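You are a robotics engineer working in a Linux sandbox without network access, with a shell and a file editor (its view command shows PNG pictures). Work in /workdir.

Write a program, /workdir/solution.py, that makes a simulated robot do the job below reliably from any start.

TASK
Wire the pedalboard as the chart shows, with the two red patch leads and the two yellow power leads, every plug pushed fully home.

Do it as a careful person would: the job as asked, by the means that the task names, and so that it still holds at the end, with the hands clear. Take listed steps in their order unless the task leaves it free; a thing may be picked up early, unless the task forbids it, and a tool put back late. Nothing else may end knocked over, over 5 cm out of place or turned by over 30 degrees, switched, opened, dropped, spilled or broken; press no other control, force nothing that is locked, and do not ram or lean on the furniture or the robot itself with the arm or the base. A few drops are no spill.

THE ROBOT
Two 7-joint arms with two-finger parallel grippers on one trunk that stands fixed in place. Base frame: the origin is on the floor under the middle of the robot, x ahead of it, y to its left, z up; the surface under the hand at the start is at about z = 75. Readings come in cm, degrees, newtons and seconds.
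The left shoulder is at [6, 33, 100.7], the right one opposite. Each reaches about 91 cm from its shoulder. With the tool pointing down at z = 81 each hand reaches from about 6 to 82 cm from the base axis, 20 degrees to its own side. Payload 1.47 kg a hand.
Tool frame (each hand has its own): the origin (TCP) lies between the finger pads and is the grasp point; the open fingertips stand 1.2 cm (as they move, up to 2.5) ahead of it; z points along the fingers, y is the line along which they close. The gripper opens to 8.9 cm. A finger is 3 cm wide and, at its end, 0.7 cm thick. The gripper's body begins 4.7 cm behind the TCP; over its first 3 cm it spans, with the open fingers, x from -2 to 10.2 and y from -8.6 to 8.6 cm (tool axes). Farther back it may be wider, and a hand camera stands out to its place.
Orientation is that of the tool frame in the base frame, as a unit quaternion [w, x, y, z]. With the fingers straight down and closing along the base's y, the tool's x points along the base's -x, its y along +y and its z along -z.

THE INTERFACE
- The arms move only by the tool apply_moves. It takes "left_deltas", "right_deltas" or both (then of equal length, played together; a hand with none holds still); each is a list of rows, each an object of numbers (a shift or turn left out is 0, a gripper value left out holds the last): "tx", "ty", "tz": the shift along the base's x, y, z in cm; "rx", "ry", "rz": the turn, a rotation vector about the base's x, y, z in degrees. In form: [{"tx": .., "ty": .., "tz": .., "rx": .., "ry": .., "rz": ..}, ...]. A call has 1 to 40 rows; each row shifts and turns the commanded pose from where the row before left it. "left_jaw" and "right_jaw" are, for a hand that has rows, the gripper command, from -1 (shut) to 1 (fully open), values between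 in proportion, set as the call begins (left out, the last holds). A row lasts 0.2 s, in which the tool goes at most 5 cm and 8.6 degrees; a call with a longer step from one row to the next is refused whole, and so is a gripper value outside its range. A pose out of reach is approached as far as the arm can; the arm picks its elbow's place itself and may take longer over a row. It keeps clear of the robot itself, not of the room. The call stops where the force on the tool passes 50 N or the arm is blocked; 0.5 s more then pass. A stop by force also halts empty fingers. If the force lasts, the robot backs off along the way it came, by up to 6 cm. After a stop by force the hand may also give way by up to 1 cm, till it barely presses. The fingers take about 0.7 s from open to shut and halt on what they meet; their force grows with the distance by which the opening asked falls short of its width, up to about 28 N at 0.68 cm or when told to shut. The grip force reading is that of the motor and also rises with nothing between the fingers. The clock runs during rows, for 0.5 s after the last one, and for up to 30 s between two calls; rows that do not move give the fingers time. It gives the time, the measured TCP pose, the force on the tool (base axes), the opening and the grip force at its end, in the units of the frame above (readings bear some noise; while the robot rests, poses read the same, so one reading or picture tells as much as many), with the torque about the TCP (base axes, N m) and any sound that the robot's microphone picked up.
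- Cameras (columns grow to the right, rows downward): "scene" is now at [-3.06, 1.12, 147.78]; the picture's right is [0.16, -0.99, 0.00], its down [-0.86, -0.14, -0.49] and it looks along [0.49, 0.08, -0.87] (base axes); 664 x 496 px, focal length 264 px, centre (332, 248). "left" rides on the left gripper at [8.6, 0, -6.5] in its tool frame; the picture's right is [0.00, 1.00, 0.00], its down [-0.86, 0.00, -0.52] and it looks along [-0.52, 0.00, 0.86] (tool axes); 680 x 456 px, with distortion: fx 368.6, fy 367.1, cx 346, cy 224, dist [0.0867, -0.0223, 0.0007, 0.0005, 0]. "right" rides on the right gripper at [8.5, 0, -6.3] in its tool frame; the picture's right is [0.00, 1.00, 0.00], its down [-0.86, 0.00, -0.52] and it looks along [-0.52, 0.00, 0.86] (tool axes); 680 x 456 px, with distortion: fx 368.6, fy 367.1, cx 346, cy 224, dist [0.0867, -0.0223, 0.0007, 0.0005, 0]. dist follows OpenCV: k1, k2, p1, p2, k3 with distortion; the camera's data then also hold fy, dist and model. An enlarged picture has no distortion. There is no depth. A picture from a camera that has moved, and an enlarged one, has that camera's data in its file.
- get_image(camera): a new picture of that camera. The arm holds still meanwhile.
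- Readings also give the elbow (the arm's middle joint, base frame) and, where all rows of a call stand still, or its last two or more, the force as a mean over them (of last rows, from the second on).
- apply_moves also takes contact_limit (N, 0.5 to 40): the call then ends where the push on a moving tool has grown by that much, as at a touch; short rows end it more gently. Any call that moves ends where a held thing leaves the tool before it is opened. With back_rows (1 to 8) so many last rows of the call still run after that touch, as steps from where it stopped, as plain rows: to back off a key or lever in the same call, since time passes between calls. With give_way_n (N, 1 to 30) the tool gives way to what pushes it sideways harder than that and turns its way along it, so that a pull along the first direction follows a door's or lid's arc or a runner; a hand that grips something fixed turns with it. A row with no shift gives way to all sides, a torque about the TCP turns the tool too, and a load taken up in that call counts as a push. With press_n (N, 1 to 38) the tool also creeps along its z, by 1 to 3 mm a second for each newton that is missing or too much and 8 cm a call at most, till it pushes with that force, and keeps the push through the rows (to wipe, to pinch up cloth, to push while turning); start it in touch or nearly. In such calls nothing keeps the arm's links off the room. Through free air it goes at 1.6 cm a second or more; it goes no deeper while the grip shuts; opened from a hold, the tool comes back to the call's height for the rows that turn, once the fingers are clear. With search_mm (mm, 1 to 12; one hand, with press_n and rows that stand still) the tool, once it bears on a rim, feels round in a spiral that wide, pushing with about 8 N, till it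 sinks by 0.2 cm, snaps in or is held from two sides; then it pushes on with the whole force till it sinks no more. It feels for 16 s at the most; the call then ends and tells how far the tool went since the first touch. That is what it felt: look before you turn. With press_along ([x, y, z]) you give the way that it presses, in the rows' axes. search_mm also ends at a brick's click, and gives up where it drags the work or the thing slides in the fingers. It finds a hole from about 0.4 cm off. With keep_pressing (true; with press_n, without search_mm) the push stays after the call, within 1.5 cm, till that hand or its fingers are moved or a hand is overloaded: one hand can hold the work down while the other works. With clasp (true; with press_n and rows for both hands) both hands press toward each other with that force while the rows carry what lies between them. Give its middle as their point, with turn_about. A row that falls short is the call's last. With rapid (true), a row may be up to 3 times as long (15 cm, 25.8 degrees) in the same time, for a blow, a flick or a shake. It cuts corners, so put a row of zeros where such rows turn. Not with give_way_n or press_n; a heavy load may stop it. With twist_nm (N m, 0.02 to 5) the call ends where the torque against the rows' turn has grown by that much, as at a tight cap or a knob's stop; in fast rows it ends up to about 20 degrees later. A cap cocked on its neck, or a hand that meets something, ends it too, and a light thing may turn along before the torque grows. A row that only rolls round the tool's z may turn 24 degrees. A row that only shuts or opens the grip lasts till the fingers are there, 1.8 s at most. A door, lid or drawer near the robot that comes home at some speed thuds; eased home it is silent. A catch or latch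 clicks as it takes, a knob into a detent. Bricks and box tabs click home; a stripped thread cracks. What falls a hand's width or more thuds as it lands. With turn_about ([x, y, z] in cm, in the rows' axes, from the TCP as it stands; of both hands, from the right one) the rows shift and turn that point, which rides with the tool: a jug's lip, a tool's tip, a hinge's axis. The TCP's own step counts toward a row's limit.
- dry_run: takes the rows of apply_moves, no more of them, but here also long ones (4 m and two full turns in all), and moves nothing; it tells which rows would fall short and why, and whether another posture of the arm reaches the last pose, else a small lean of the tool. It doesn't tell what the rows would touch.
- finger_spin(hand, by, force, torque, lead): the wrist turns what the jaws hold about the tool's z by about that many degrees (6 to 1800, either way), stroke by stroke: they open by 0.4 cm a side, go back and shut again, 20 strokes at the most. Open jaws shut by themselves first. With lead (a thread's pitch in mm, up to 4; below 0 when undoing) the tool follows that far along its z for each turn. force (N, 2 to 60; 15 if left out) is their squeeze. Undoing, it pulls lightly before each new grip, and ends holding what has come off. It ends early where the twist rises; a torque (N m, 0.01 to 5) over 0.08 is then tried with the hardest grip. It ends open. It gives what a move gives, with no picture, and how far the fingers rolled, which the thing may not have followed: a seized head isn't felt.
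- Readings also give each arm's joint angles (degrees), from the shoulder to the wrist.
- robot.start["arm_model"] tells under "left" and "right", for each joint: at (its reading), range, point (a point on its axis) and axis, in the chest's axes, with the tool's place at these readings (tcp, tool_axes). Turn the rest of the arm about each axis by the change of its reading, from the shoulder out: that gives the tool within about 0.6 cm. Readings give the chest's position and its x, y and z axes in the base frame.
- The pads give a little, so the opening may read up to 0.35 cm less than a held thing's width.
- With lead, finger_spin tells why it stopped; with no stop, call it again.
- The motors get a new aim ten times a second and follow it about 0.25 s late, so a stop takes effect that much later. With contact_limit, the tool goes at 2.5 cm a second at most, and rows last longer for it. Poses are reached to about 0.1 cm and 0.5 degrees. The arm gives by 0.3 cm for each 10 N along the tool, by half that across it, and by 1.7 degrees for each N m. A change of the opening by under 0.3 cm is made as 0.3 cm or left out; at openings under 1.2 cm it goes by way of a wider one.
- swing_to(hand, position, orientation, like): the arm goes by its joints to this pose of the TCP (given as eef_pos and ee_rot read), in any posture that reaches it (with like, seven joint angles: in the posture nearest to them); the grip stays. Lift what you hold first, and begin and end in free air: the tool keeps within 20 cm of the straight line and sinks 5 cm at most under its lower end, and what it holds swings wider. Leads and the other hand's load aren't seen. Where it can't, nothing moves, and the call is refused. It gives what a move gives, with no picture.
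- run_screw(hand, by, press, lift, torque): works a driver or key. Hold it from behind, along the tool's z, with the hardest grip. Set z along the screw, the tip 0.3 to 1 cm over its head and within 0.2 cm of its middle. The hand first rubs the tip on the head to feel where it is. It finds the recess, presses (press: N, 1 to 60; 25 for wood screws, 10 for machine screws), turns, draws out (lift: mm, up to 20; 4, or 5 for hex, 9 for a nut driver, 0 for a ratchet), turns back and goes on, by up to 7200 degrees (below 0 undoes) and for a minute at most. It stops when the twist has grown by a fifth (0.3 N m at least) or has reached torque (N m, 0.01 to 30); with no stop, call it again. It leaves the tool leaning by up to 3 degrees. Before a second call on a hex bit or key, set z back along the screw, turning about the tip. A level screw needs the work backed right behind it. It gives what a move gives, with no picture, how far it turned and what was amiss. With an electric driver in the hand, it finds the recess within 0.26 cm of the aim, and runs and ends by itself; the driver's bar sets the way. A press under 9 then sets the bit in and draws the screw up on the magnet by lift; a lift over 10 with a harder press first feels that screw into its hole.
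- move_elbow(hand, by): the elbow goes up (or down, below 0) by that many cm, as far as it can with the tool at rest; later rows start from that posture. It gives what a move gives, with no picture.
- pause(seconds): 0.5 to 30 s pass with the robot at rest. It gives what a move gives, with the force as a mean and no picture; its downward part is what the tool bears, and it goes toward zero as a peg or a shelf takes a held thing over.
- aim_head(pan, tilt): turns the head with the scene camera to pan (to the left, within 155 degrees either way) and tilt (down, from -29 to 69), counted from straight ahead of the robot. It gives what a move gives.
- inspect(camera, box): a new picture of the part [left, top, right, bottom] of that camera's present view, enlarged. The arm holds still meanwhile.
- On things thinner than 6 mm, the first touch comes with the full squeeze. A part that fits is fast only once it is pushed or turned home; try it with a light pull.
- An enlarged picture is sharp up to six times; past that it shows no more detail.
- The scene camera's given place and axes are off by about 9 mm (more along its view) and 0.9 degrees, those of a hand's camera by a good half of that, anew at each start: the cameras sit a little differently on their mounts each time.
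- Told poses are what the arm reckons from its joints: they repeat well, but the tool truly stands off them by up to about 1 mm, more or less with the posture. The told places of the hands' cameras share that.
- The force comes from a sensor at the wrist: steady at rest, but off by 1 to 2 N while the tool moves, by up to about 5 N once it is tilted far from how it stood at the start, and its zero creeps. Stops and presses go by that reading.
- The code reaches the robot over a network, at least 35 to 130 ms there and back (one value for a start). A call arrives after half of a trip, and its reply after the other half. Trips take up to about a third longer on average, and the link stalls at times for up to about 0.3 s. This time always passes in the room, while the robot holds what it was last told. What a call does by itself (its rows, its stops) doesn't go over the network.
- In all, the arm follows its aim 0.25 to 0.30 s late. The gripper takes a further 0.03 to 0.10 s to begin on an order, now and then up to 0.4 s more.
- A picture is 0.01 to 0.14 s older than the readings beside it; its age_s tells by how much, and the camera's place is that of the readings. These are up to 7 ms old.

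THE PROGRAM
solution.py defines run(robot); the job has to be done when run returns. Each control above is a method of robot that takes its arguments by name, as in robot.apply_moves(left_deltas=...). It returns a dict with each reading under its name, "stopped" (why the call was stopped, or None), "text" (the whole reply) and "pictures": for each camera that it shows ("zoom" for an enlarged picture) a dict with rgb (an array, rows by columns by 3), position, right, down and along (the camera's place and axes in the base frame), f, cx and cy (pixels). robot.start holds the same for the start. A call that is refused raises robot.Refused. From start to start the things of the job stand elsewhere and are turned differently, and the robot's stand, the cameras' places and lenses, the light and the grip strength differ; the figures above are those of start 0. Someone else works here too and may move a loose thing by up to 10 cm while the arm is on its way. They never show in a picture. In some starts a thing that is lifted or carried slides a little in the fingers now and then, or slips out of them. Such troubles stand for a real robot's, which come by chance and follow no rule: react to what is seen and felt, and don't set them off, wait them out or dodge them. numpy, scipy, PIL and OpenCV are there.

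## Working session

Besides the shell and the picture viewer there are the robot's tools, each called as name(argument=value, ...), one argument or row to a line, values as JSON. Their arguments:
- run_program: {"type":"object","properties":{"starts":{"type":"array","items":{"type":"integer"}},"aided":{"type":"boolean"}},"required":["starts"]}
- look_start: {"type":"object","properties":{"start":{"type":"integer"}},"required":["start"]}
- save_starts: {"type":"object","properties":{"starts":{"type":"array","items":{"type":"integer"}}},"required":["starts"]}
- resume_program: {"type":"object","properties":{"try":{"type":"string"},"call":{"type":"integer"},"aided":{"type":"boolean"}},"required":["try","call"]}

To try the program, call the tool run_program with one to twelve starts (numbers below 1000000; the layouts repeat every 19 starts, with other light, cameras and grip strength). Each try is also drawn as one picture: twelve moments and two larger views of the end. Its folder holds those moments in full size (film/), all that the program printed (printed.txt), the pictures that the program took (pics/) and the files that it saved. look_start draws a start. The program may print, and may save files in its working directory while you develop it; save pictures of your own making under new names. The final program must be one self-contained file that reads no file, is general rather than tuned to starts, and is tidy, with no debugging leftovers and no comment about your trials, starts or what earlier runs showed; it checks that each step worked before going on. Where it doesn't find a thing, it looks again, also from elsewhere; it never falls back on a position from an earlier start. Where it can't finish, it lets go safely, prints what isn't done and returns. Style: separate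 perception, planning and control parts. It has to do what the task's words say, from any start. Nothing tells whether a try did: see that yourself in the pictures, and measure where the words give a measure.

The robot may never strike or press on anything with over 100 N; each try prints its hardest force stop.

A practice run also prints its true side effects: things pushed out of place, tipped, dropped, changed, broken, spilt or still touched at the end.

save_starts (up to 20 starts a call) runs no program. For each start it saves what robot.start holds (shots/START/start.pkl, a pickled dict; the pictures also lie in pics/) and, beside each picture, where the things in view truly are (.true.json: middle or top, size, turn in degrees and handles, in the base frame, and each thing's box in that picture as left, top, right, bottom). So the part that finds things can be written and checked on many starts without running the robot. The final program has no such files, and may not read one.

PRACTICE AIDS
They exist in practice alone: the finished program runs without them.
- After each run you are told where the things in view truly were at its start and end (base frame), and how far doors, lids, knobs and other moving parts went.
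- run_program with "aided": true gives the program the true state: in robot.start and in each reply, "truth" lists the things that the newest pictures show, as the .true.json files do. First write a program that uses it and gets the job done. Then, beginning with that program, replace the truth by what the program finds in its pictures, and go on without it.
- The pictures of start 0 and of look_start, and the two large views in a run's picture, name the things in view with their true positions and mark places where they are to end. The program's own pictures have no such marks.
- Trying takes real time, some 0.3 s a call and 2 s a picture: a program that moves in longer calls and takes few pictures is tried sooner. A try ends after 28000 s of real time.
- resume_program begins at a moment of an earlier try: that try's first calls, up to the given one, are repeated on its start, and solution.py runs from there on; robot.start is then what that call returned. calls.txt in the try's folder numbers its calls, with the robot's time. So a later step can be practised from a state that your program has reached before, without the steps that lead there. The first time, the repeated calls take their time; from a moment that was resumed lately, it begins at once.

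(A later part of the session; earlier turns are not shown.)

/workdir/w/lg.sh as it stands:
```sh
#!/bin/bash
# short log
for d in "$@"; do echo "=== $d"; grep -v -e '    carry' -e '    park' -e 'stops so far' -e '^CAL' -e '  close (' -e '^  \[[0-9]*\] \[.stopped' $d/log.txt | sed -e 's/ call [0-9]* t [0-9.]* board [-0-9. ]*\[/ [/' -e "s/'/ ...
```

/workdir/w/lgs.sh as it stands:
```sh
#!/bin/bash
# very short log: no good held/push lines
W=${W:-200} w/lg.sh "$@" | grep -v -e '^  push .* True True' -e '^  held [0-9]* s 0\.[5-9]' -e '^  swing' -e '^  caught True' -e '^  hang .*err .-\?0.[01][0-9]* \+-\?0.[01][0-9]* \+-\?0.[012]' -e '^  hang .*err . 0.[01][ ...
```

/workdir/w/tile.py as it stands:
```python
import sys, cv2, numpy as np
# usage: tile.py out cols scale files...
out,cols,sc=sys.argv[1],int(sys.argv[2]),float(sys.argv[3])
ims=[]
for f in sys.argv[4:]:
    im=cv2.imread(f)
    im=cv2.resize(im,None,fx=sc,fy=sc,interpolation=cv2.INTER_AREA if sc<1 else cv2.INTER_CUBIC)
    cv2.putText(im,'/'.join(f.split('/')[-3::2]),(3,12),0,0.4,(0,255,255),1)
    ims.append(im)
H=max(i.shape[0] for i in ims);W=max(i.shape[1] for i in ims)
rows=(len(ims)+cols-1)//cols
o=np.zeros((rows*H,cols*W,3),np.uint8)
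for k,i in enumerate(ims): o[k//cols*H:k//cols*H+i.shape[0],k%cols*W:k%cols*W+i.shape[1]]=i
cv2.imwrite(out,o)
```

run_program(
  starts=[266,267,268,269,270,271,272,273,274,275,276,277],
  aided=true,
)

```text
start 266: the program ran to its end; ended at 737 s after 347 calls; force stops 0; side effects: none; picture: runs/040_start266/film.png
truly, at the start (base frame, cm): red patch lead middle [37.6, 11.5, 75.4]; jack plug middle [41.1, 2.5, 75.7], turned -177.0 degrees; jack plug middle [35.1, 2.1, 75.7], turned -177.0 degrees; red patch lead middle [36.2, -21.4, 75.4]; jack plug middle [35.4, -11.8, 75.7], turned -13.0 degrees; jack plug middle [41.3, -13.1, 75.7], turned -13.0 degrees; yellow power lead middle [26.6, 23.4, 75.2]; power plug middle [31.1, 12.5, 75.5], turned -172.0 degrees; power plug middle [25.2, 11.7, 75.5], turned -172.0 degrees; yellow power lead middle [27.3, -14.0, 75.2]; power plug middle [23.8, -2.7, 75.5], turned 3.0 degrees; power plug middle [29.8, -2.4, 75.5], turned 3.0 degrees; pedalboard middle [52.0, -8.0, 79.7], turned -86.0 degrees
truly, at the end (base frame, cm): red patch lead middle [35.4, 3.3, 79.6]; jack plug middle [44.3, 6.4, 80.4], turned -86.0 degrees; jack plug middle [44.7, 1.6, 80.4], turned -86.0 degrees; red patch lead middle [36.2, -8.9, 79.5]; jack plug middle [45.2, -6.0, 80.4], turned -87.0 degrees; jack plug middle [45.5, -10.8, 80.4], turned -86.0 degrees; yellow power lead middle [37.2, -16.9, 78.0]; power plug middle [44.2, -2.3, 80.4], turned -86.0 degrees; power plug middle [46.0, -30.8, 80.4], turned -87.0 degrees; yellow power lead middle [35.1, -21.4, 77.1]; power plug middle [45.0, -14.6, 80.4], turned -86.0 degrees; power plug middle [45.8, -27.0, 80.4], turned -87.0 degrees; purple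 key switch middle [40.7, -47.8, 76.5], turned -180.0 degrees; blue key switch middle [44.9, -52.2, 76.5], turned 0.0 degrees; switch rack middle [44.9, -50.0, 75.5], turned -90.0 degrees; orange key switch middle [49.1, -47.8, 76.5], turned -90.0 degrees

start 267: the program ran to its end; ended at 776 s after 363 calls; force stops 0; side effects: none; picture: runs/040_start267/film.png
truly, at the start (base frame, cm): red patch lead middle [52.5, 12.6, 75.4]; jack plug middle [53.3, 2.9, 75.7], turned 167.0 degrees; jack plug middle [47.5, 4.3, 75.7], turned 167.0 degrees; red patch lead middle [52.2, -27.6, 75.4]; jack plug middle [45.9, -20.2, 75.7], turned 22.0 degrees; jack plug middle [51.4, -18.0, 75.7], turned 23.0 degrees; yellow power lead middle [46.5, 0.1, 75.2]; power plug middle [53.1, -10.4, 75.5], turned 176.0 degrees; power plug middle [47.1, -10.0, 75.5], turned 176.0 degrees; yellow power lead middle [37.1, -23.8, 75.2]; power plug middle [35.2, -12.1, 75.5], turned -6.0 degrees; power plug middle [41.2, -12.7, 75.5], turned -6.0 degrees; pedalboard middle [63.8, -7.7, 79.7], turned -91.0 degrees; purple key switch middle [50.7, -52.8, 76.5], turned -180.0 degrees
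truly, at the end (base frame, cm): red patch lead middle [48.2, 4.9, 79.5]; jack plug middle [57.4, 7.2, 80.4], turned -91.0 degrees; jack plug middle [57.3, 2.4, 80.4], turned -91.0 degrees; red patch lead middle [48.0, -7.3, 79.3]; jack plug middle [57.2, -5.2, 80.4], turned -91.0 degrees; jack plug middle [57.1, -10.0, 80.4], turned -91.0 degrees; yellow power lead middle [48.6, -15.9, 78.3]; power plug middle [55.9, -30.0, 80.4], turned -91.0 degrees; yellow power lead middle [45.6, -19.6, 77.4]; power plug middle [56.3, -13.8, 80.4], turned -91.0 degrees; power plug middle [56.0, -26.2, 80.4], turned -91.0 degrees; purple key switch middle [50.7, -52.8, 76.5], turned -180.0 degrees; blue key switch middle [54.9, -57.2, 76.5], turned 0.0 degrees; switch rack middle [54.9, -55.0, 75.5], turned -90.0 degrees; orange key switch middle [59.1, -52.8, 76.5], turned -90.0 degrees

start 268: the program ran to its end; ended at 801 s after 365 calls; force stops 0; side effects: none; picture: runs/040_start268/film.png
truly, at the start (base frame, cm): red patch lead middle [41.2, 9.7, 75.4]; jack plug middle [42.3, 0.1, 75.7], turned 169.0 degrees; jack plug middle [36.4, 1.3, 75.7], turned 169.0 degrees; red patch lead middle [42.3, -23.0, 75.4]; jack plug middle [36.8, -15.0, 75.7], turned 16.0 degrees; jack plug middle [42.6, -13.4, 75.7], turned 16.0 degrees; yellow power lead middle [27.5, 1.1, 75.2]; power plug middle [28.6, -10.3, 75.5], turned 177.0 degrees; power plug middle [22.6, -10.0, 75.5], turned 177.0 degrees; yellow power lead middle [26.9, -12.3, 75.3]; power plug middle [23.4, -0.8, 75.5], turned -2.0 degrees; power plug middle [29.4, -1.0, 75.5], turned -2.0 degrees; pedalboard middle [53.7, -2.6, 79.7], turned -89.0 degrees
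truly, at the end (base frame, cm): red patch lead middle [37.6, 9.3, 79.5]; jack plug middle [46.7, 12.0, 80.4], turned -89.0 degrees; jack plug middle [46.8, 7.2, 80.4], turned -89.0 degrees; red patch lead middle [38.7, -1.8, 79.1]; jack plug middle [47.1, -5.2, 80.4], turned -89.0 degrees; jack plug middle [46.8, -0.4, 80.4], turned -88.0 degrees; yellow power lead middle [39.0, -11.0, 77.4]; power plug middle [46.2, 3.4, 80.4], turned -89.0 degrees; power plug middle [46.8, -25.2, 80.4], turned -89.0 degrees; yellow power lead middle [36.2, -15.5, 77.2]; power plug middle [46.4, -9.0, 80.4], turned -89.0 degrees; power plug middle [46.7, -21.4, 80.4], turned -89.0 degrees; purple key switch middle [40.7, -47.8, 76.5], turned -180.0 degrees; blue key switch middle [44.9, -52.2, 76.5], turned 0.0 degrees; switch rack middle [44.9, -50.0, 75.5], turned -90.0 degrees; orange key switch middle [49.1, -47.8, 76.5], turned -90.0 degrees

start 269: the program ran to its end; ended at 946 s after 445 calls; force stops 0; side effects: none; picture: runs/040_start269/film.png
truly, at the start (base frame, cm): red patch lead middle [47.0, 34.4, 75.4]; jack plug middle [48.3, 24.8, 75.7], turned 169.0 degrees; jack plug middle [42.4, 25.9, 75.7], turned 169.0 degrees; red patch lead middle [41.4, -11.2, 75.4]; jack plug middle [41.2, -1.5, 75.7], turned -17.0 degrees; jack plug middle [46.9, -3.3, 75.7], turned -17.0 degrees; yellow power lead middle [31.6, 26.7, 75.2]; power plug middle [37.6, 16.5, 75.5], turned -165.0 degrees; power plug middle [31.8, 14.9, 75.5], turned -165.0 degrees; yellow power lead middle [40.4, 5.6, 75.2]; power plug middle [41.9, 17.1, 75.5], turned -17.0 degrees; power plug middle [47.6, 15.3, 75.5], turned -17.0 degrees; pedalboard middle [58.4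, 13.8, 79.7], turned -89.0 degrees
truly, at the end (base frame, cm): red patch lead middle [42.5, 26.0, 79.5]; jack plug middle [51.6, 28.6, 80.4], turned -90.0 degrees; jack plug middle [51.6, 23.7, 80.4], turned -89.0 degrees; red patch lead middle [43.5, 14.5, 78.8]; jack plug middle [51.7, 11.4, 80.4], turned -90.0 degrees; jack plug middle [51.7, 16.1, 80.4], turned -89.0 degrees; yellow power lead middle [44.2, 5.8, 79.7]; power plug middle [51.2, -8.7, 80.4], turned -89.0 degrees; power plug middle [50.9, 19.9, 80.4], turned -89.0 degrees; yellow power lead middle [40.8, 2.2, 77.1]; power plug middle [51.1, 7.5, 80.4], turned -89.0 degrees; power plug middle [51.2, -4.9, 80.4], turned -89.0 degrees; keypad case middle [50.9, -51.0, 76.7], turned -90.0 degrees; purple key switch middle [45.7, -32.8, 76.5], turned -180.0 degrees; blue key switch middle [49.9, -37.2, 76.5], turned 0.0 degrees; switch rack middle [49.9, -35.0, 75.5], turned -90.0 degrees

start 270: the program ran to its end; ended at 897 s after 421 calls; force stops 0; side effects: none; picture: runs/040_start270/film.png
truly, at the start (base frame, cm): red patch lead middle [41.7, 21.4, 75.4]; jack plug middle [45.3, 12.5, 75.7], turned -176.0 degrees; jack plug middle [39.4, 12.1, 75.7], turned -176.0 degrees; red patch lead middle [42.8, -19.0, 75.4]; jack plug middle [39.2, -10.0, 75.7], turned 3.0 degrees; jack plug middle [45.3, -9.7, 75.7], turned 3.0 degrees; yellow power lead middle [31.4, 16.6, 75.2]; power plug middle [35.7, 5.5, 75.5], turned -173.0 degrees; power plug middle [29.7, 4.9, 75.5], turned -173.0 degrees; yellow power lead middle [41.8, -7.3, 75.2]; power plug middle [39.8, 4.4, 75.5], turned -5.0 degrees; power plug middle [45.8, 3.9, 75.5], turned -5.0 degrees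; pedalboard middle [56.6, -1.6, 79.7], turned -94.0 degrees; purple key switch middle [45.7, -42.8, 76.5], turned -180.0 degrees
truly, at the end (base frame, cm): red patch lead middle [41.6, 11.8, 79.5]; jack plug middle [50.9, 13.6, 80.4], turned -94.0 degrees; jack plug middle [50.6, 8.8, 80.4], turned -94.0 degrees; red patch lead middle [42.1, 0.9, 78.9]; jack plug middle [49.7, -3.5, 80.4], turned -94.0 degrees; jack plug middle [50.1, 1.2, 80.4], turned -93.0 degrees; yellow power lead middle [40.5, -8.7, 78.4]; power plug middle [49.5, 5.1, 80.4], turned -93.0 degrees; power plug middle [47.7, -23.4, 80.3], turned -93.0 degrees; yellow power lead middle [38.0, -12.8, 77.2]; power plug middle [48.8, -7.3, 80.4], turned -94.0 degrees; power plug middle [48.0, -19.6, 80.4], turned -94.0 degrees; purple key switch middle [45.7, -42.8, 76.5], turned -180.0 degrees; blue key switch middle [49.9, -47.2, 76.5], turned 0.0 degrees; switch rack middle [49.9, -45.0, 75.5], turned -90.0 degrees; orange key switch middle [54.1, -42.8, 76.5], turned -90.0 degrees

start 271: the program ran to its end; ended at 730 s after 344 calls; force stops 0; side effects: none; picture: runs/040_start271/film.png
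truly, at the start (base frame, cm): red patch lead middle [36.3, 13.3, 75.4]; jack plug middle [40.6, 4.7, 75.7], turned -172.0 degrees; jack plug middle [34.7, 3.8, 75.7], turned -172.0 degrees; red patch lead middle [35.9, -26.3, 75.5]; jack plug middle [36.8, -16.7, 75.7], turned -23.0 degrees; jack plug middle [42.2, -19.0, 75.7], turned -23.0 degrees; yellow power lead middle [25.6, 13.4, 75.2]; power plug middle [29.4, 2.2, 75.5], turned -176.0 degrees; power plug middle [23.4, 1.8, 75.5], turned -176.0 degrees; yellow power lead middle [32.0, -22.4, 75.2]; power plug middle [24.8, -13.1, 75.5], turned 22.0 degrees; power plug middle [30.2, -10.6, 75.5], turned 23.0 degrees; pedalboard middle [52.9, -8.4, 79.7], turned -91.0 degrees
truly, at the end (base frame, cm): red patch lead middle [38.1, 3.1, 79.1]; jack plug middle [46.4, 1.7, 80.4], turned -91.0 degrees; jack plug middle [46.4, 6.5, 80.4], turned -90.0 degrees; red patch lead middle [38.2, -6.9, 78.9]; jack plug middle [46.2, -10.7, 80.4], turned -91.0 degrees; jack plug middle [46.3, -5.9, 80.4], turned -90.0 degrees; yellow power lead middle [37.2, -16.3, 78.6]; power plug middle [45.6, -2.1, 80.4], turned -91.0 degrees; power plug middle [45.2, -30.7, 80.4], turned -91.0 degrees; yellow power lead middle [34.9, -20.3, 77.3]; power plug middle [45.4, -14.5, 80.4], turned -91.0 degrees; power plug middle [45.2, -26.9, 80.4], turned -91.0 degrees; purple key switch middle [40.7, -52.8, 76.5], turned -180.0 degrees; blue key switch middle [44.9, -57.2, 76.5], turned 0.0 degrees; switch rack middle [44.9, -55.0, 75.5], turned -90.0 degrees; orange key switch middle [49.1, -52.8, 76.5], turned -90.0 degrees

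start 272: the program ran to its end; ended at 748 s after 346 calls; force stops 0; side effects: none; picture: runs/040_start272/film.png
truly, at the start (base frame, cm): red patch lead middle [39.9, 12.7, 75.4]; jack plug middle [42.2, 3.3, 75.7], turned 176.0 degrees; jack plug middle [36.2, 3.8, 75.7], turned 176.0 degrees; red patch lead middle [41.6, -25.8, 75.4]; jack plug middle [36.1, -17.8, 75.7], turned 17.0 degrees; jack plug middle [41.8, -16.1, 75.7], turned 17.0 degrees; yellow power lead middle [33.1, 16.0, 75.2]; power plug middle [29.1, 4.8, 75.5], turned 146.0 degrees; power plug middle [24.2, 8.2, 75.5], turned 146.0 degrees; yellow power lead middle [23.1, -12.8, 75.2]; power plug middle [23.2, -0.9, 75.5], turned -15.0 degrees; power plug middle [28.9, -2.5, 75.5], turned -15.0 degrees; pedalboard middle [52.3, -1.0, 79.7], turned -90.0 degrees
truly, at the end (base frame, cm): red patch lead middle [37.3, 10.2, 79.1]; jack plug middle [45.6, 9.0, 80.4], turned -90.0 degrees; jack plug middle [45.5, 13.8, 80.4], turned -89.0 degrees; red patch lead middle [37.4, 0.0, 79.0]; jack plug middle [45.6, -3.4, 80.4], turned -90.0 degrees; jack plug middle [45.6, 1.4, 80.4], turned -89.0 degrees; yellow power lead middle [37.0, -9.1, 78.0]; power plug middle [44.9, 5.2, 80.4], turned -89.0 degrees; power plug middle [45.0, -23.4, 80.4], turned -89.0 degrees; yellow power lead middle [34.6, -13.3, 77.1]; power plug middle [44.9, -7.2, 80.4], turned -90.0 degrees; power plug middle [45.0, -19.6, 80.4], turned -90.0 degrees; purple key switch middle [40.7, -47.8, 76.5], turned -180.0 degrees; blue key switch middle [44.9, -52.2, 76.5], turned 0.0 degrees; switch rack middle [44.9, -50.0, 75.5], turned -90.0 degrees; orange key switch middle [49.1, -47.8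, 76.5], turned -90.0 degrees

start 273: the program ran to its end; ended at 970 s after 443 calls; force stops 0; side effects: none; picture: runs/040_start273/film.png
truly, at the start (base frame, cm): red patch lead middle [39.1, 29.5, 75.4]; jack plug middle [40.0, 19.9, 75.7], turned 167.0 degrees; jack plug middle [34.2, 21.2, 75.7], turned 167.0 degrees; red patch lead middle [38.7, -7.2, 75.4]; jack plug middle [34.5, 1.5, 75.7], turned 8.0 degrees; jack plug middle [40.5, 2.3, 75.7], turned 8.0 degrees; yellow power lead middle [29.5, 25.1, 75.2]; power plug middle [30.1, 13.3, 75.5], turned 168.0 degrees; power plug middle [24.2, 14.6, 75.5], turned 168.0 degrees; yellow power lead middle [22.8, -8.8, 75.2]; power plug middle [24.0, 2.9, 75.5], turned -20.0 degrees; power plug middle [29.6, 0.8, 75.5], turned -20.0 degrees; pedalboard middle [52.1, 9.4, 79.7], turned -95.0 degrees; purple key switch middle [40.7, -37.8, 76.5], turned -180.0 degrees; orange key switch middle [49.1, -37.8, 76.5], turned -90.0 degrees; wiring chart middle [73.9, 3.5, 88.3], turned -86.0 degrees
truly, at the end (base frame, cm): red patch lead middle [37.3, 23.1, 79.5]; jack plug middle [46.6, 24.7, 80.4], turned -95.0 degrees; jack plug middle [46.2, 19.9, 80.4], turned -94.0 degrees; red patch lead middle [37.4, 11.9, 79.0]; jack plug middle [45.2, 7.5, 80.4], turned -95.0 degrees; jack plug middle [45.6, 12.3, 80.4], turned -94.0 degrees; yellow power lead middle [36.1, 2.6, 78.1]; power plug middle [45.1, 16.1, 80.4], turned -94.0 degrees; power plug middle [42.8, -12.4, 80.4], turned -95.0 degrees; yellow power lead middle [33.7, -0.7, 77.1]; power plug middle [44.2, 3.8, 80.4], turned -95.0 degrees; power plug middle [43.2, -8.6, 80.4], turned -95.0 degrees; purple key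 switch middle [40.7, -37.8, 76.5], turned -180.0 degrees; blue key switch middle [44.9, -42.2, 76.5], turned 0.0 degrees; keypad case middle [45.9, -56.0, 76.7], turned -90.0 degrees; switch rack middle [44.9, -40.0, 75.5], turned -90.0 degrees

start 274: the program ran to its end; ended at 755 s after 356 calls; force stops 0; side effects: none; picture: runs/040_start274/film.png
truly, at the start (base frame, cm): red patch lead middle [41.2, 32.5, 75.4]; jack plug middle [43.3, 23.0, 75.7], turned 174.0 degrees; jack plug middle [37.3, 23.6, 75.7], turned 174.0 degrees; red patch lead middle [39.7, -17.2, 75.4]; jack plug middle [36.6, -8.0, 75.7], turned 1.0 degrees; jack plug middle [42.6, -8.0, 75.7], turned 1.0 degrees; yellow power lead middle [32.8, 30.4, 75.2]; power plug middle [31.1, 18.7, 75.5], turned 157.0 degrees; power plug middle [25.5, 21.1, 75.5], turned 157.0 degrees; yellow power lead middle [29.3, -8.1, 75.2]; power plug middle [26.8, 3.4, 75.5], turned -2.0 degrees; power plug middle [32.8, 3.2, 75.5], turned -2.0 degrees; pedalboard middle [53.4, 9.7, 79.7], turned -89.0 degrees; purple key switch middle [40.7, -37.8, 76.5], turned -180.0 degrees
truly, at the end (base frame, cm): red patch lead middle [37.3, 21.6, 79.5]; jack plug middle [46.4, 24.3, 80.4], turned -89.0 degrees; jack plug middle [46.5, 19.5, 80.4], turned -88.0 degrees; red patch lead middle [37.5, 9.3, 79.7]; jack plug middle [46.6, 11.9, 80.4], turned -89.0 degrees; jack plug middle [46.8, 7.1, 80.4], turned -88.0 degrees; yellow power lead middle [38.2, 1.1, 78.3]; power plug middle [45.9, 15.7, 80.4], turned -88.0 degrees; power plug middle [46.6, -12.9, 80.4], turned -89.0 degrees; yellow power lead middle [36.0, -3.0, 77.2]; power plug middle [46.2, 3.3, 80.4], turned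 -89.0 degrees; power plug middle [46.5, -9.1, 80.4], turned -89.0 degrees; purple key switch middle [40.7, -37.8, 76.5], turned -180.0 degrees; blue key switch middle [44.9, -42.2, 76.5], turned 0.0 degrees; keypad case middle [45.9, -56.0, 76.7], turned -90.0 degrees; switch rack middle [44.9, -40.0, 75.5], turned -90.0 degrees

start 275: the program ran to its end; ended at 735 s after 336 calls; force stops 0; side effects: none; picture: runs/040_start275/film.png
truly, at the start (base frame, cm): red patch lead middle [53.9, 19.2, 75.4]; jack plug middle [55.8, 9.8, 75.7], turned 173.0 degrees; jack plug middle [49.8, 10.5, 75.7], turned 173.0 degrees; red patch lead middle [53.4, -11.6, 75.4]; jack plug middle [49.7, -2.7, 75.7], turned 4.0 degrees; jack plug middle [55.7, -2.3, 75.7], turned 4.0 degrees; yellow power lead middle [37.1, 24.1, 75.2]; power plug middle [45.0, 15.3, 75.5], turned -153.0 degrees; power plug middle [39.7, 12.5, 75.5], turned -153.0 degrees; yellow power lead middle [48.9, -24.7, 75.2]; power plug middle [42.4, -14.8, 75.5], turned 18.0 degrees; power plug middle [48.1, -12.9, 75.5], turned 18.0 degrees; pedalboard middle [65.3, -2.6, 79.7], turned -91.0 degrees; purple key switch middle [55.7, -42.8, 76.5], turned -180.0 degrees; orange key switch middle [64.1, -42.8, 76.5], turned -90.0 degrees
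truly, at the end (base frame, cm): red patch lead middle [49.6, 10.0, 79.5]; jack plug middle [58.7, 12.3, 80.4], turned -91.0 degrees; jack plug middle [58.7, 7.5, 80.4], turned -91.0 degrees; red patch lead middle [50.4, -1.3, 79.1]; jack plug middle [58.5, -4.9, 80.4], turned -92.0 degrees; jack plug middle [58.6, -0.1, 80.4], turned -90.0 degrees; yellow power lead middle [49.8, -10.4, 78.0]; power plug middle [58.0, 3.7, 80.4], turned -90.0 degrees; power plug middle [57.5, -24.9, 80.4], turned -92.0 degrees; yellow power lead middle [47.3, -14.7, 77.1]; power plug middle [57.8, -8.7, 80.4], turned -91.0 degrees; power plug middle [57.6, -21.1, 80.4], turned -91.0 degrees; purple key switch middle [55.7, -42.8, 76.5], turned -180.0 degrees; blue key switch middle [59.9, -47.2, 76.5], turned 0.0 degrees; switch rack middle [59.9, -45.0, 75.5], turned -90.0 degrees

start 276: the program ran to its end; ended at 758 s after 362 calls; force stops 0; side effects: none; picture: runs/040_start276/film.png
truly, at the start (base frame, cm): red patch lead middle [46.5, 34.8, 75.4]; jack plug middle [50.0, 25.8, 75.7], turned -177.0 degrees; jack plug middle [44.0, 25.4, 75.7], turned -177.0 degrees; red patch lead middle [48.3, -5.8, 75.4]; jack plug middle [44.5, 3.2, 75.7], turned 5.0 degrees; jack plug middle [50.5, 3.7, 75.7], turned 5.0 degrees; yellow power lead middle [49.0, 24.8, 75.2]; power plug middle [47.4, 13.1, 75.5], turned 157.0 degrees; power plug middle [41.8, 15.4, 75.5], turned 157.0 degrees; yellow power lead middle [38.6, -4.8, 75.2]; power plug middle [35.3, 6.5, 75.5], turned 1.0 degrees; power plug middle [41.3, 6.7, 75.5], turned 1.0 degrees; purple key switch middle [50.7, -32.8, 76.5], turned -180.0 degrees; pedalboard middle [62.7, 13.5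, 79.7], turned -86.0 degrees; orange key switch middle [59.1, -32.8, 76.5], turned -90.0 degrees; switch rack middle [54.9, -35.0, 75.5], turned -90.0 degrees
truly, at the end (base frame, cm): red patch lead middle [46.2, 24.7, 79.4]; jack plug middle [55.1, 27.8, 80.4], turned -87.0 degrees; jack plug middle [55.4, 23.0, 80.4], turned -86.0 degrees; red patch lead middle [46.9, 12.6, 79.5]; jack plug middle [55.9, 15.5, 80.4], turned -86.0 degrees; jack plug middle [56.2, 10.7, 80.4], turned -86.0 degrees; yellow power lead middle [49.8, 4.8, 78.6]; power plug middle [56.7, -9.4, 80.4], turned -86.0 degrees; power plug middle [54.9, 19.2, 80.4], turned -87.0 degrees; yellow power lead middle [45.6, 0.2, 77.4]; power plug middle [55.7, 6.8, 80.4], turned -86.0 degrees; power plug middle [56.4, -5.6, 80.4], turned -86.0 degrees; purple key switch middle [50.7, -32.8, 76.5], turned -180.0 degrees; keypad case middle [55.9, -51.0, 76.7], turned -90.0 degrees; blue key switch middle [54.9, -37.2, 76.5], turned 0.0 degrees; switch rack middle [54.9, -35.0, 75.5], turned -90.0 degrees

start 277: the program ran to its end; ended at 746 s after 349 calls; force stops 0; side effects: none; picture: runs/040_start277/film.png
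truly, at the start (base frame, cm): red patch lead middle [42.5, 7.8, 75.4]; jack plug middle [45.2, -1.5, 75.7], turned 178.0 degrees; jack plug middle [39.2, -1.2, 75.7], turned 178.0 degrees; red patch lead middle [41.3, -23.0, 75.4]; jack plug middle [40.0, -13.4, 75.7], turned -11.0 degrees; jack plug middle [45.9, -14.6, 75.7], turned -11.0 degrees; yellow power lead middle [37.4, 18.9, 75.2]; power plug middle [36.6, 7.1, 75.5], turned 161.0 degrees; power plug middle [30.9, 9.0, 75.5], turned 161.0 degrees; yellow power lead middle [26.7, -20.2, 75.1]; power plug middle [29.5, -8.7, 75.5], turned -29.0 degrees; power plug middle [34.8, -11.6, 75.5], turned -29.0 degrees; pedalboard middle [57.7, -9.7, 79.7], turned -84.0 degrees; purple key switch middle [45.7, -52.8, 76.5], turned -180.0 degrees; orange key switch middle [54.1, -52.8, 76.5], turned -90.0 degrees; switch rack middle [49.9, -55.0, 75.5], turned -90.0 degrees
truly, at the end (base frame, cm): red patch lead middle [41.5, -0.1, 79.1]; jack plug middle [49.8, -0.5, 80.4], turned -84.0 degrees; jack plug middle [49.4, 4.3, 80.4], turned -83.0 degrees; red patch lead middle [42.8, -10.0, 79.1]; jack plug middle [51.3, -12.8, 80.4], turned -85.0 degrees; jack plug middle [50.8, -8.0, 80.4], turned -83.0 degrees; yellow power lead middle [43.3, -19.3, 78.0]; power plug middle [49.6, -4.3, 80.4], turned -84.0 degrees; power plug middle [52.6, -32.8, 80.4], turned -84.0 degrees; yellow power lead middle [41.3, -23.8, 77.1]; power plug middle [52.3, -29.0, 80.4], turned -84.0 degrees; purple key switch middle [45.7, -52.8, 76.5], turned -180.0 degrees; blue key switch middle [49.9, -57.2, 76.5], turned 0.0 degrees; switch rack middle [49.9, -55.0, 75.5], turned -90.0 degrees; orange key switch middle [54.1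, -52.8, 76.5], turned -90.0 degrees; keypad case middle [50.9, -71.0, 76.7], turned -90.0 degrees
```

```bash
cd /workdir; ls runs/040_start267 runs/040_start267/film; for d in runs/040_*; do echo "== $d $(grep -c '^STEP' $d/log.txt) $(grep '^SURVEY' $d/log.txt | tail -1 | sed 's/.*\[/[/' | cut -c1-110 | tr -d "'")"; grep -e TROUBLE -e REFUSED -e 'False' -e PUTDOWN -e REHANG -e HANDVIEW -e 'dry:' $d/log.txt | grep -v 'TROUBLE 4[0-9] ' | cut -c1-130; cat $d/printed.txt; done
```

```text
runs/040_start267:
calls.txt
film
film.png
hang01.pkl
hang02.pkl
hang03.pkl
hang04.pkl
held01.pkl
held02.pkl
held03.pkl
held04.pkl
held05.pkl
held06.pkl
held07.pkl
held08.pkl
log.txt
mounts.pkl
pics
printed.txt
solution.py
sv01.jpg
sv01.pkl
sv02.jpg
sv02.pkl
sv03.jpg
sv03.pkl
sv04.jpg
sv04.pkl
sv05.jpg
sv05.pkl
sv06.jpg
sv06.pkl
sv07.jpg
sv07.pkl
sv08.jpg
sv08.pkl
sv09.jpg
sv09.pkl

runs/040_start267/film:
00_0s.png
01_21s.png
02_49s.png
03_86s.png
04_138s.png
05_172s.png
06_226s.png
07_279s.png
08_370s.png
09_495s.png
10_619s.png
11_776s.png
== runs/040_start266 6 [r:fuzz OUT-chorus IN, r:chorus OUT-delay IN, y:chorus DC-supply 9V, y:delay DC-supply 12V] {fuzz OUT
== runs/040_start267 7 [r:fuzz OUT-chorus IN, r:chorus OUT-delay IN, y:chorus DC-supply 9V, y:delay DC-supply 12V] {fuzz OUT
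== runs/040_start268 7 [r:fuzz OUT-chorus IN, r:chorus OUT-delay IN, y:chorus DC-supply 9V, y:delay DC-supply 12V] {fuzz OUT
== runs/040_start269 11 [r:fuzz OUT-chorus IN, r:chorus OUT-delay IN, y:chorus DC-supply 9V, y:delay DC-supply 12V] {fuzz OUT
  TROUBLE 322 stopped in row 14 (left hand): the force on the tool changed by as much as was asked; the commanded pose now lies on
  TROUBLE 339 stopped in row 14 (left hand): the force on the tool changed by as much as was asked; the commanded pose now lies on
HANDVIEW 12 call 354 t 731.3 board 52.24 13.84 0.75 ['r:fuzz OUT-chorus IN', 'r:chorus OUT-delay IN', 'y:delay DC-supply 12V', 'y:
HANDVIEW 13 call 359 t 740.7 board 52.24 13.84 0.75 ['r:fuzz OUT-chorus IN', 'r:chorus OUT-delay IN', 'y:delay DC-supply 12V'] {'f
  TROUBLE 364 the plug isn't where it was seen
HANDVIEW 15 call 376 t 772.9 board 52.24 13.84 0.75 ['r:fuzz OUT-chorus IN', 'r:chorus OUT-delay IN', 'y:delay DC-supply 12V', 'y:
HANDVIEW 16 call 381 t 782.2 board 52.24 13.84 0.75 ['r:fuzz OUT-chorus IN', 'r:chorus OUT-delay IN', 'y:delay DC-supply 12V'] {'f
== runs/040_start270 10 [r:fuzz OUT-chorus IN, r:chorus OUT-delay IN, y:chorus DC-supply 9V, y:delay DC-supply 12V] {fuzz OUT
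  TROUBLE 244 stopped in row 3 (left hand): the held thing left the tool; the commanded pose is now the measured one
  PUTDOWN ['left'] [0.0]
HANDVIEW 9 call 256 t 504.6 board 50.49 -1.18 -3.44 ['r:fuzz OUT-chorus IN', 'r:chorus OUT-delay IN', 'y:(15.2,6.8,-80)-(21.2,5.8,
== runs/040_start271 6 [r:fuzz OUT-chorus IN, r:chorus OUT-delay IN, y:chorus DC-supply 9V, y:delay DC-supply 12V] {fuzz OUT
== runs/040_start272 6 [r:fuzz OUT-chorus IN, r:chorus OUT-delay IN, y:chorus DC-supply 9V, y:delay DC-supply 12V] {fuzz OUT
== runs/040_start273 8 [r:fuzz OUT-chorus IN, r:chorus OUT-delay IN, y:chorus DC-supply 9V, y:delay DC-supply 12V] {fuzz OUT
  TROUBLE 102 stopped in row 6 (left hand): the held thing left the tool; the commanded pose is now the measured one
  PUTDOWN ['left'] [0.0]
  TROUBLE 253 a hand has lost its hold
  REHANG right [0.23, 0.99]
  TROUBLE 270 stopped in row 2 (left hand): the force on the tool changed by as much as was asked; the commanded pose now lies on 
  TROUBLE 294 stopped in row 2 (left hand): the force on the tool changed by as much as was asked; the commanded pose now lies on 
  PUTDOWN ['left'] [0.95]
== runs/040_start274 6 [r:fuzz OUT-chorus IN, r:chorus OUT-delay IN, y:chorus DC-supply 9V, y:delay DC-supply 12V] {fuzz OUT
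HANDVIEW 4 call 96 t 183.9 board 47.34 9.46 1.33 ['r:chorus IN-(12.4,22.2,72)', 'r:(11.3,-20.1,90)-(5.3,-20.2,88)', 'y:(14.9,-7.2,
HANDVIEW 5 call 101 t 193.0 board 47.34 9.46 1.33 ['r:chorus IN-(12.2,22.5,69)', 'r:(11.1,-19.7,90)-(5.2,-19.8,91)', 'y:(20.7,-6.6
== runs/040_start275 6 [r:fuzz OUT-chorus IN, r:chorus OUT-delay IN, y:chorus DC-supply 9V, y:delay DC-supply 12V] {fuzz OUT
== runs/040_start276 7 [r:fuzz OUT-chorus IN, r:chorus OUT-delay IN, y:chorus DC-supply 9V, y:delay DC-supply 12V] {fuzz OUT
== runs/040_start277 6 [r:fuzz OUT-chorus IN, r:chorus OUT-delay IN, y:chorus DC-supply 9V, y:delay DC-supply 12V] {fuzz OUT
```

```bash
cd /workdir && W=170 w/lgs.sh runs/040_start269 runs/040_start273 | grep -v '^SURVEY [12] '; python3 w/tile.py /tmp/a.jpg 3 0.62 runs/040_start267/sv09.jpg $(ls runs/040_start277/sv*.jpg | tail -1) runs/040_start269/sv{09,10,11,14}.jpg
```

```text
=== runs/040_start269
  TROUBLE 42 stopped in row 10 (left hand): TOUCH
STEP r (9.3,14.8,-103) left -102/2.8 -> chorus IN  @(12.0,29.0)  c0.4
SURVEY 3 [r:chorus IN-(12.1,22.4,73), r:(12.0,-17.4,73)-(6.2,-19.2,73), y:(20.8,2.4,-78)-(15.0,4.0,-78), y:(10.7,2.5,73)-(4.9,0.7,73)]
STEP r (12.1,22.4,73) left 74/2.8 -> fuzz OUT    c0.7
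SURVEY 4 [R1 r:(12.0,-17.4,72)-(6.3,-19.2,73), y:(20.8,2.4,-78)-(15.0,3.9,-78), y:(10.7,2.5,73)-(5.0,0.7,72)]
STEP y (10.7,2.5,73) left -105/2.4 -> TOW (11.2,6.0)    c18.5
SURVEY 5 [R1 r:(12.0,-17.4,74)-(6.3,-19.2,74), y:(20.8,2.4,-78)-(15.0,3.9,-77), y:(4.9,0.7,74)-(11.5,5.3,76)]
STEP r (12.0,-17.4,74) right 75/2.8 -> delay IN  @(12.0,-21.4)  c4.6
SURVEY 6 [R1 r:delay IN-(12.2,-14.5,-70), y:(20.8,2.4,-78)-(15.0,3.9,-77), y:(11.5,5.3,77)-(4.9,0.7,73)]
STEP r (12.2,-14.5,-70) left -69/2.8 -> chorus OUT    c4.2
SURVEY 7 [R1 R2 y:(11.5,5.3,76)-(4.9,0.8,71), y:(21.3,3.1,-82)-(19.8,3.8,-92)]
STEP y (11.5,5.3,76) left 77/2.4 -> delay DC+supply 12V HANGLOW w-172 @(19.1,-9.6)  c6.3
SURVEY 8 [R1 R2 Y1, y:(21.3,3.1,-83)-(19.8,3.8,-92)]
STEP y pinch(19.3,13.6) left -97/1.4 -> TOW (16.4,16.4)    c10.3
SURVEY 9 [R1 R2 Y1, y:(21.2,5.1,-83)-(19.3,6.0,-100)]
STEP y pinch(17.6,17.8) left -91/1.4 -> TOW (15.4,19.9)    c11.3
  TROUBLE 322 stopped in row 14 (left hand): TOUCH
SURVEY 10 [R1 R2 Y1, y:(16.4,7.8,-79)-(14.9,8.2,-86)]
STEP y pinch(15.4,21.9) left -76/1.4 -> TOW (11.3,36.4)    c16.6
  TROUBLE 339 stopped in row 14 (left hand): TOUCH
SURVEY 11 [R1 R2 Y1, y:(3.7,29.2,-87)]
HANDVIEW 12 [R1 R2 Y1, y:(3.9,30.5,-152)]
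HANDVIEW 13 [R1 R2 Y1]
STEP y (3.7,29.2,-87) left 93/2.4 -> chorus DC+supply 9V HANGBACK w0 @(19.1,-9.6)  c4.9
  close None
  TROUBLE 364 the plug isnt where it was seen
SURVEY 14 [R1 R2 Y1, y:(4.0,30.4,-153)]
HANDVIEW 15 [R1 R2 Y1, y:(3.9,30.5,-154)]
HANDVIEW 16 [R1 R2 Y1]
STEP y (4.0,30.4,-153) left -152/2.4 -> chorus DC+supply 9V HANG w18 @(19.1,-9.6)  c0.6
SURVEY 17 [R1 R2 Y2, Y1]
END real 1201 s
=== runs/040_start273
  TROUBLE 41 stopped in row 11 (left hand): TOUCH
STEP r (6.4,12.1,-100) left -104/2.8 -> fuzz OUT  @(12.0,-4.2)  c2.6
SURVEY 3 [r:fuzz OUT-(12.3,2.0,-73), r:(10.3,-11.6,104)-(4.4,-10.3,104), y:(16.0,3.3,-99)-(22.0,4.1,-99), y:(15.8,-11.3,76)-(21.6,-9.6,76)]
STEP r (12.3,2.0,-73) left -78/2.8 -> chorus IN    c0.7
  TROUBLE 102 stopped in row 6 (left hand): the held thing left the tool
  PUTDOWN [left] [0.0]
SURVEY 4 [r:fuzz OUT-(10.6,3.4,-62), r:(10.3,-11.6,104)-(4.4,-10.3,104), y:(22.0,4.0,-98)-(16.0,3.3,-99), y:(15.8,-11.3,75)-(21.6,-9.6,76)]
STEP r (10.6,3.4,-62) left -66/2.8 -> chorus IN    c0.5
SURVEY 5 [R1 r:(10.3,-11.6,104)-(4.4,-10.3,104), y:(21.9,4.0,-99)-(16.0,3.3,-99), y:(15.8,-11.3,76)-(21.6,-9.6,76)]
STEP r (10.3,-11.6,104) right 100/2.8 -> delay IN  @(12.0,-21.4)  c10.2
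SURVEY 6 [R1 r:delay IN-(12.1,-15.2,-74), y:(22.0,4.0,-98)-(16.0,3.3,-99), y:(15.8,-11.2,75)-(21.6,-9.6,76)]
STEP r (12.1,-15.2,-74) left -78/2.8 -> chorus OUT    c1.2
SURVEY 7 [R1 R2 y:(22.0,4.1,-99)-(16.0,3.3,-99), y:(15.8,-11.3,76)-(21.6,-9.6,76)]
STEP y (15.8,-11.3,76) right 71/2.4 -> delay DC+supply 12V HANG w183 @(17.8,-15.3)  c0.0
  hang 1 [-0.14 -0.03  0.01] err [-0.21 -0.06  0.13] ax [ 0.03 -0.03] true [ 0.1   0.   -0.12] 1 0.4s
  hang 2 [-0.13 -0.04  0.  ] err [-0.21 -0.07  0.12] ax [ 0.02 -0.02] true [ 0.1   0.   -0.12] 1 0.4s
  TROUBLE 253 a hand has lost its hold
  REHANG right [0.23, 0.99]
  hang 3 [-0.24 -0.41 -0.07] err [-0.24 -0.07  0.16] ax [-0.09 -0.05] true [-0.1  -0.4  -0.22] 7 0.5s
  hang 4 [-0.23 -0.42 -0.09] err [-0.23 -0.09  0.14] ax [-0.09 -0.06] true [-0.1  -0.4  -0.22] 7 0.5s
  TROUBLE 270 stopped in row 2 (left hand): TOUCH
  held 7 s 0.37 dtip [0.08 0.21] pitch -3.9 off [11. -7.] w 0.95 truth-prior [ 1.26  0.06 -0.11] tilt 92 yaw -1
  TROUBLE 294 stopped in row 2 (left hand): TOUCH
  PUTDOWN [left] [0.95]
SURVEY 8 [R1 R2 y:supply 12V-(7.3,-18.6,-42), y:(21.9,4.0,-98)-(16.0,3.3,-99)]
STEP y supply 12V right -4/2.0 -> delay DC+supply 12V HANG w211 @(17.8,-15.3)  c12.0
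  [314] [heard: pop]
  pull 1.13:-6/1 0.94:-6/1 0.25:0/1 -0.01:-0/2 -0.33:-1/2 -0.66:0/2 -1.44:-0/2
  hang 6 [ 0.37 -0.5   0.57] err [-0.22 -0.01  0.21] ax [-0.08 -0.2 ] true [ 0.5  -0.7   0.38] 12 0.5s
SURVEY 9 [R1 R2 Y1, y:(22.0,4.0,-99)-(16.0,3.3,-99)]
STEP y (16.0,3.3,-99) left -104/2.1 -> chorus DC+supply 9V HANG w-193 @(18.4,-7.3)  c0.6
SURVEY 10 [R1 R2 Y2, Y1]
END real 1416 s
```

View /tmp/a.jpg

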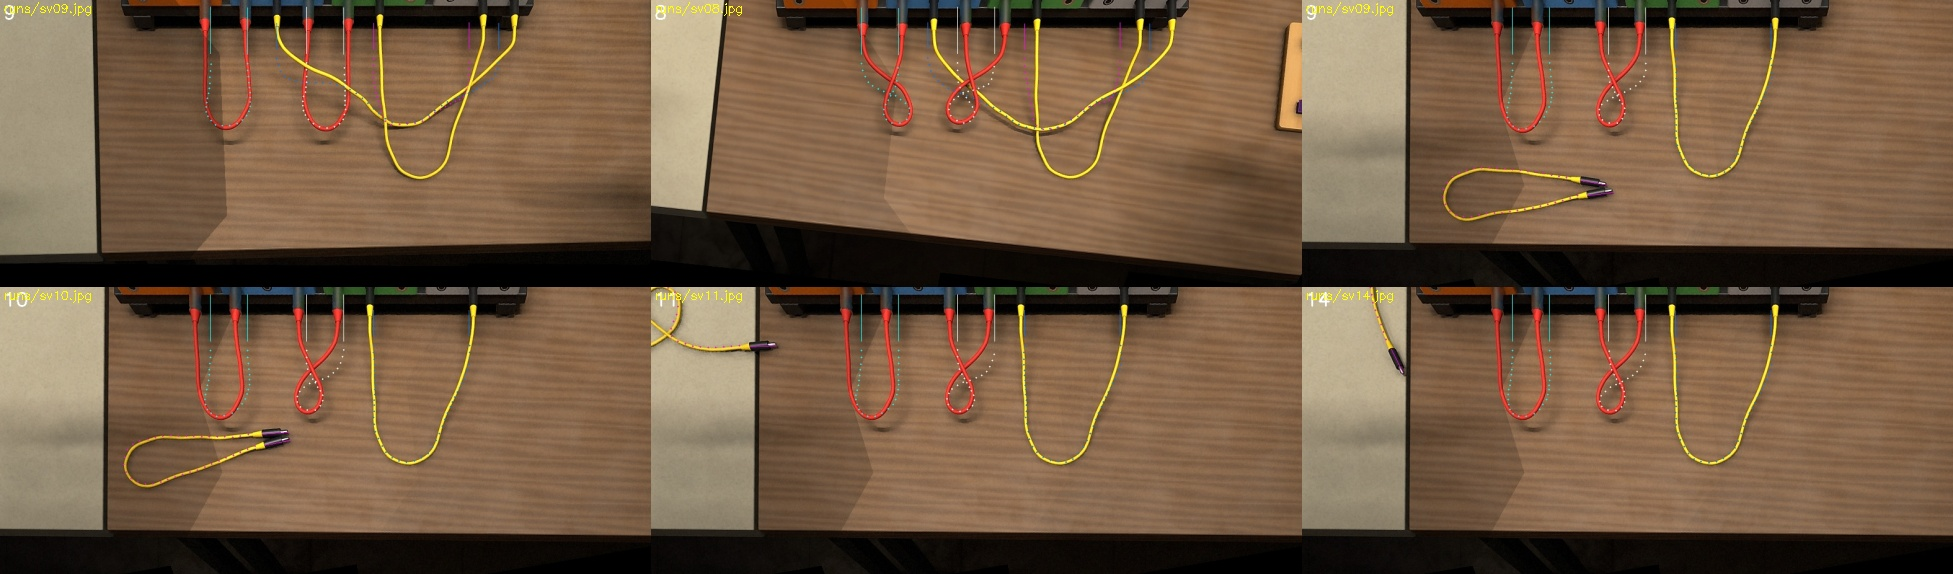

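```bash
cd /workdir && sed -n '/SURVEY 7 /,/SURVEY 8 /p' runs/040_start273/log.txt | cut -c1-260; sed -n '250,256p;266,276p;292,297p' runs/040_start273/calls.txt | cut -c1-260; cat w/p2.py
```

```text
SURVEY 7 call 231 t 445.3 board 45.94 9.79 -4.64 ['r:fuzz OUT-chorus IN', 'r:chorus OUT-delay IN', 'y:(22.0,4.1,-99)-(16.0,3.3,-99)', 'y:(15.8,-11.3,76)-(21.6,-9.6,76)'] {'fuzz OUT': -0.02, 'chorus IN': -0.02, 'chorus OUT': -0.1, 'delay IN': -0.02}
STEP y (15.8,-11.3,76) right 71/2.4 -> delay DC+supply 12V HANG w183 @(17.8,-15.3)  c0.0
  close (15.9,-11.5,74)
  hang 1 [-0.14 -0.03  0.01] err [-0.21 -0.06  0.13] ax [ 0.03 -0.03] true [ 0.1   0.   -0.12] 1 0.4s
  hang 2 [-0.13 -0.04  0.  ] err [-0.21 -0.07  0.12] ax [ 0.02 -0.02] true [ 0.1   0.   -0.12] 1 0.4s
  caught True 0.95 [7.9, 6.3, 15.8, 153.6, 98.0, 86.7, 19.9] [3.8, -37.3, 6.4, 103.2, 40.0, 103.9, 112.5]
  TROUBLE 253 a hand has lost its hold
  REHANG right [0.23, 0.99]
  hang 3 [-0.24 -0.41 -0.07] err [-0.24 -0.07  0.16] ax [-0.09 -0.05] true [-0.1  -0.4  -0.22] 7 0.5s
  hang 4 [-0.23 -0.42 -0.09] err [-0.23 -0.09  0.14] ax [-0.09 -0.06] true [-0.1  -0.4  -0.22] 7 0.5s
  caught True 0.95 [11.5, 9.9, 12.0, 152.9, 98.7, 90.0, 17.1] [2.3, -37.0, 7.2, 102.7, 40.1, 104.4, 112.2]
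  held 5 s 0.45 dtip [-0.07 -0.53] pitch -5.4 off [0. 0.] w 0.95 truth-prior [ 1.4   0.03 -0.24] tilt 87 yaw 2
  [270] ["stopped in row 2 (left hand): the force on the tool changed by as much as was asked; the commanded pose now lies on the row's line, as far along as the tool got"]
  TROUBLE 270 stopped in row 2 (left hand): the force on the tool changed by as much as was asked; the commanded pose now lies on the row's line, as far along as the tool got
  held 6 s 0.52 dtip [0.16 0.19] pitch 0.0 off [-0.  3.] w 0.99 truth-prior [ 0.11 -0.04  0.05] tilt 90 yaw -0
  push supply 12V True True n 11 peak 10.9 end(u,v,h) [-0.99  0.05  0.03] | 0.10:5/3 0.21:4/1 0.31:5/2 0.35:6/1 0.45:8/2 0.55:11/1 0.99:8/0 0.99:3/4
    park right [-10.3, -36.71, 125.3] [5.4, -43.3, -24.1, 130.8, -16.4, 89.9, -82.3]
  held 7 s 0.37 dtip [0.08 0.21] pitch -3.9 off [11. -7.] w 0.95 truth-prior [ 1.26  0.06 -0.11] tilt 92 yaw -1
  [294] ["stopped in row 2 (left hand): the force on the tool changed by as much as was asked; the commanded pose now lies on the row's line, as far along as the tool got"]
  TROUBLE 294 stopped in row 2 (left hand): the force on the tool changed by as much as was asked; the commanded pose now lies on the row's line, as far along as the tool got
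  PUTDOWN ['left'] [0.95]
    park left [-10.4, 37.1, 125.2] [6.7, -43.7, -24.8, 130.9, -16.9, 90.2, -81.8]
    park left [-10.4, 37.1, 125.2] [6.7, -43.7, -24.8, 130.9, -16.9, 90.2, -81.8]
    park right [-10.4, -36.9, 125.2] [6.0, -43.5, -24.5, 130.9, -16.6, 90.0, -82.5]
SURVEY 8 call 304 t 660.8 board 45.94 9.79 -4.64 ['r:fuzz OUT-chorus IN', 'r:chorus OUT-delay IN', 'y:supply 12V-(7.3,-18.6,-42)', 'y:(21.9,4.0,-98)-(16.0,3.3,-99)'] {'fuzz OUT': -0.02, 'chorus IN': -0.02, 'chorus OUT': -0.1, 'delay IN': -0.02, 'supply 12V': -
250 498.7 s apply_moves
251 500.0 s apply_moves
252 501.6 s apply_moves
253 516.2 s apply_moves
254 530.9 s apply_moves
255 532.5 s apply_moves
256 533.9 s apply_moves
266 568.5 s apply_moves
267 568.6 s inspect
268 568.7 s inspect
269 568.7 s inspect
270 570.5 s apply_moves
271 586.5 s apply_moves
272 586.5 s inspect
273 587.9 s apply_moves
274 588.9 s apply_moves
275 589.8 s apply_moves
276 590.6 s apply_moves
292 627.8 s apply_moves
293 627.8 s inspect
294 629.2 s apply_moves
295 643.1 s apply_moves
296 644.5 s apply_moves
297 646.6 s apply_moves
import sys,time; sys.path.insert(0,'/workdir/w')
from lay import *
exec(open('/workdir/src/e_plan.py').read())
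np.set_printoptions(precision=1,suppress=True,linewidth=200)
LINKS=[('fuzz OUT','chorus IN'),('chorus OUT','delay IN'),('chorus DC','supply 9V'),('delay DC','supply 12V')]
def pl(b,p): return p.socket or "(%.0f,%.0f,%d)" % (*b.local(p.neck)[:2], wrap(yaw_of(p.axis) - b.yaw))
def uv(b,p): return "(%.0f,%.0f)"%tuple(b.local(p)[:2])
def how(st): return 'L'*(len(st.way)>4)+'B'*st.grasp.backward
def show(b,st):
    g=st.grasp;w=(pl(b,g.plug) if g.plug else 'pinch'+uv(b,g.pose.position))+('^' if 2.8<g.pose.position[2]-b.table<4 else '')
    to='+'.join(st.sockets.values()) if st.sockets else uv(b,st.way[-1].position)
    if not st.sockets: to="TOW"+uv(b,st.way[1].position)
    if st.sockets and len(st.sockets)==2: to=to[:5]+how(st)
    return f"{g.lead.kind.colour[0]}{w}>{to}{' @'+uv(b,st.spot) if st.spot is not None else ''} {g.hand[0]}{g.pose.yaw:.0f}/{g.opening:.1f}{'+%.1f'%g.ahead if g.ahead else ''} c{st.cost:.1f}"
def loads(f):
    d=pickle.load(open(f,'rb'))
    for p in d['pics']: p['rgb']=cv2.imdecode(p['rgb'],1)
    b=Board(*d['board']);K={'red':JACK,'yellow':POWER}
    known=[Lead(K[l[0][0]],[Plug(K[c],n,a,s) for c,n,a,s in l],None) for l in d['known'] if l]
    return [View(p,d['mount']) for p in d['pics']],b,known,d
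def distinct(b,steps,n):
    out=[];seen=set()
    for x in steps:
        k=show(b,x).rsplit(' ',2)[0]
        if k not in seen: seen.add(k);out.append(show(b,x))
        if len(out)==n: break
    return ' | '.join(out)
if __name__=='__main__':
  for f in sys.argv[1:] or range(19):
    if str(f).isdigit(): V,b=layout(int(f));known=[]
    else: V,b,known,d=loads(f)
    t0=time.time();s=survey_table(V,b,known);t1=time.time()
    st=next_steps(s,LINKS,[],[])
    print(str(f)[-20:],'%.1f %.1f'%(t1-t0,time.time()-t1),distinct(b,st,3))
```

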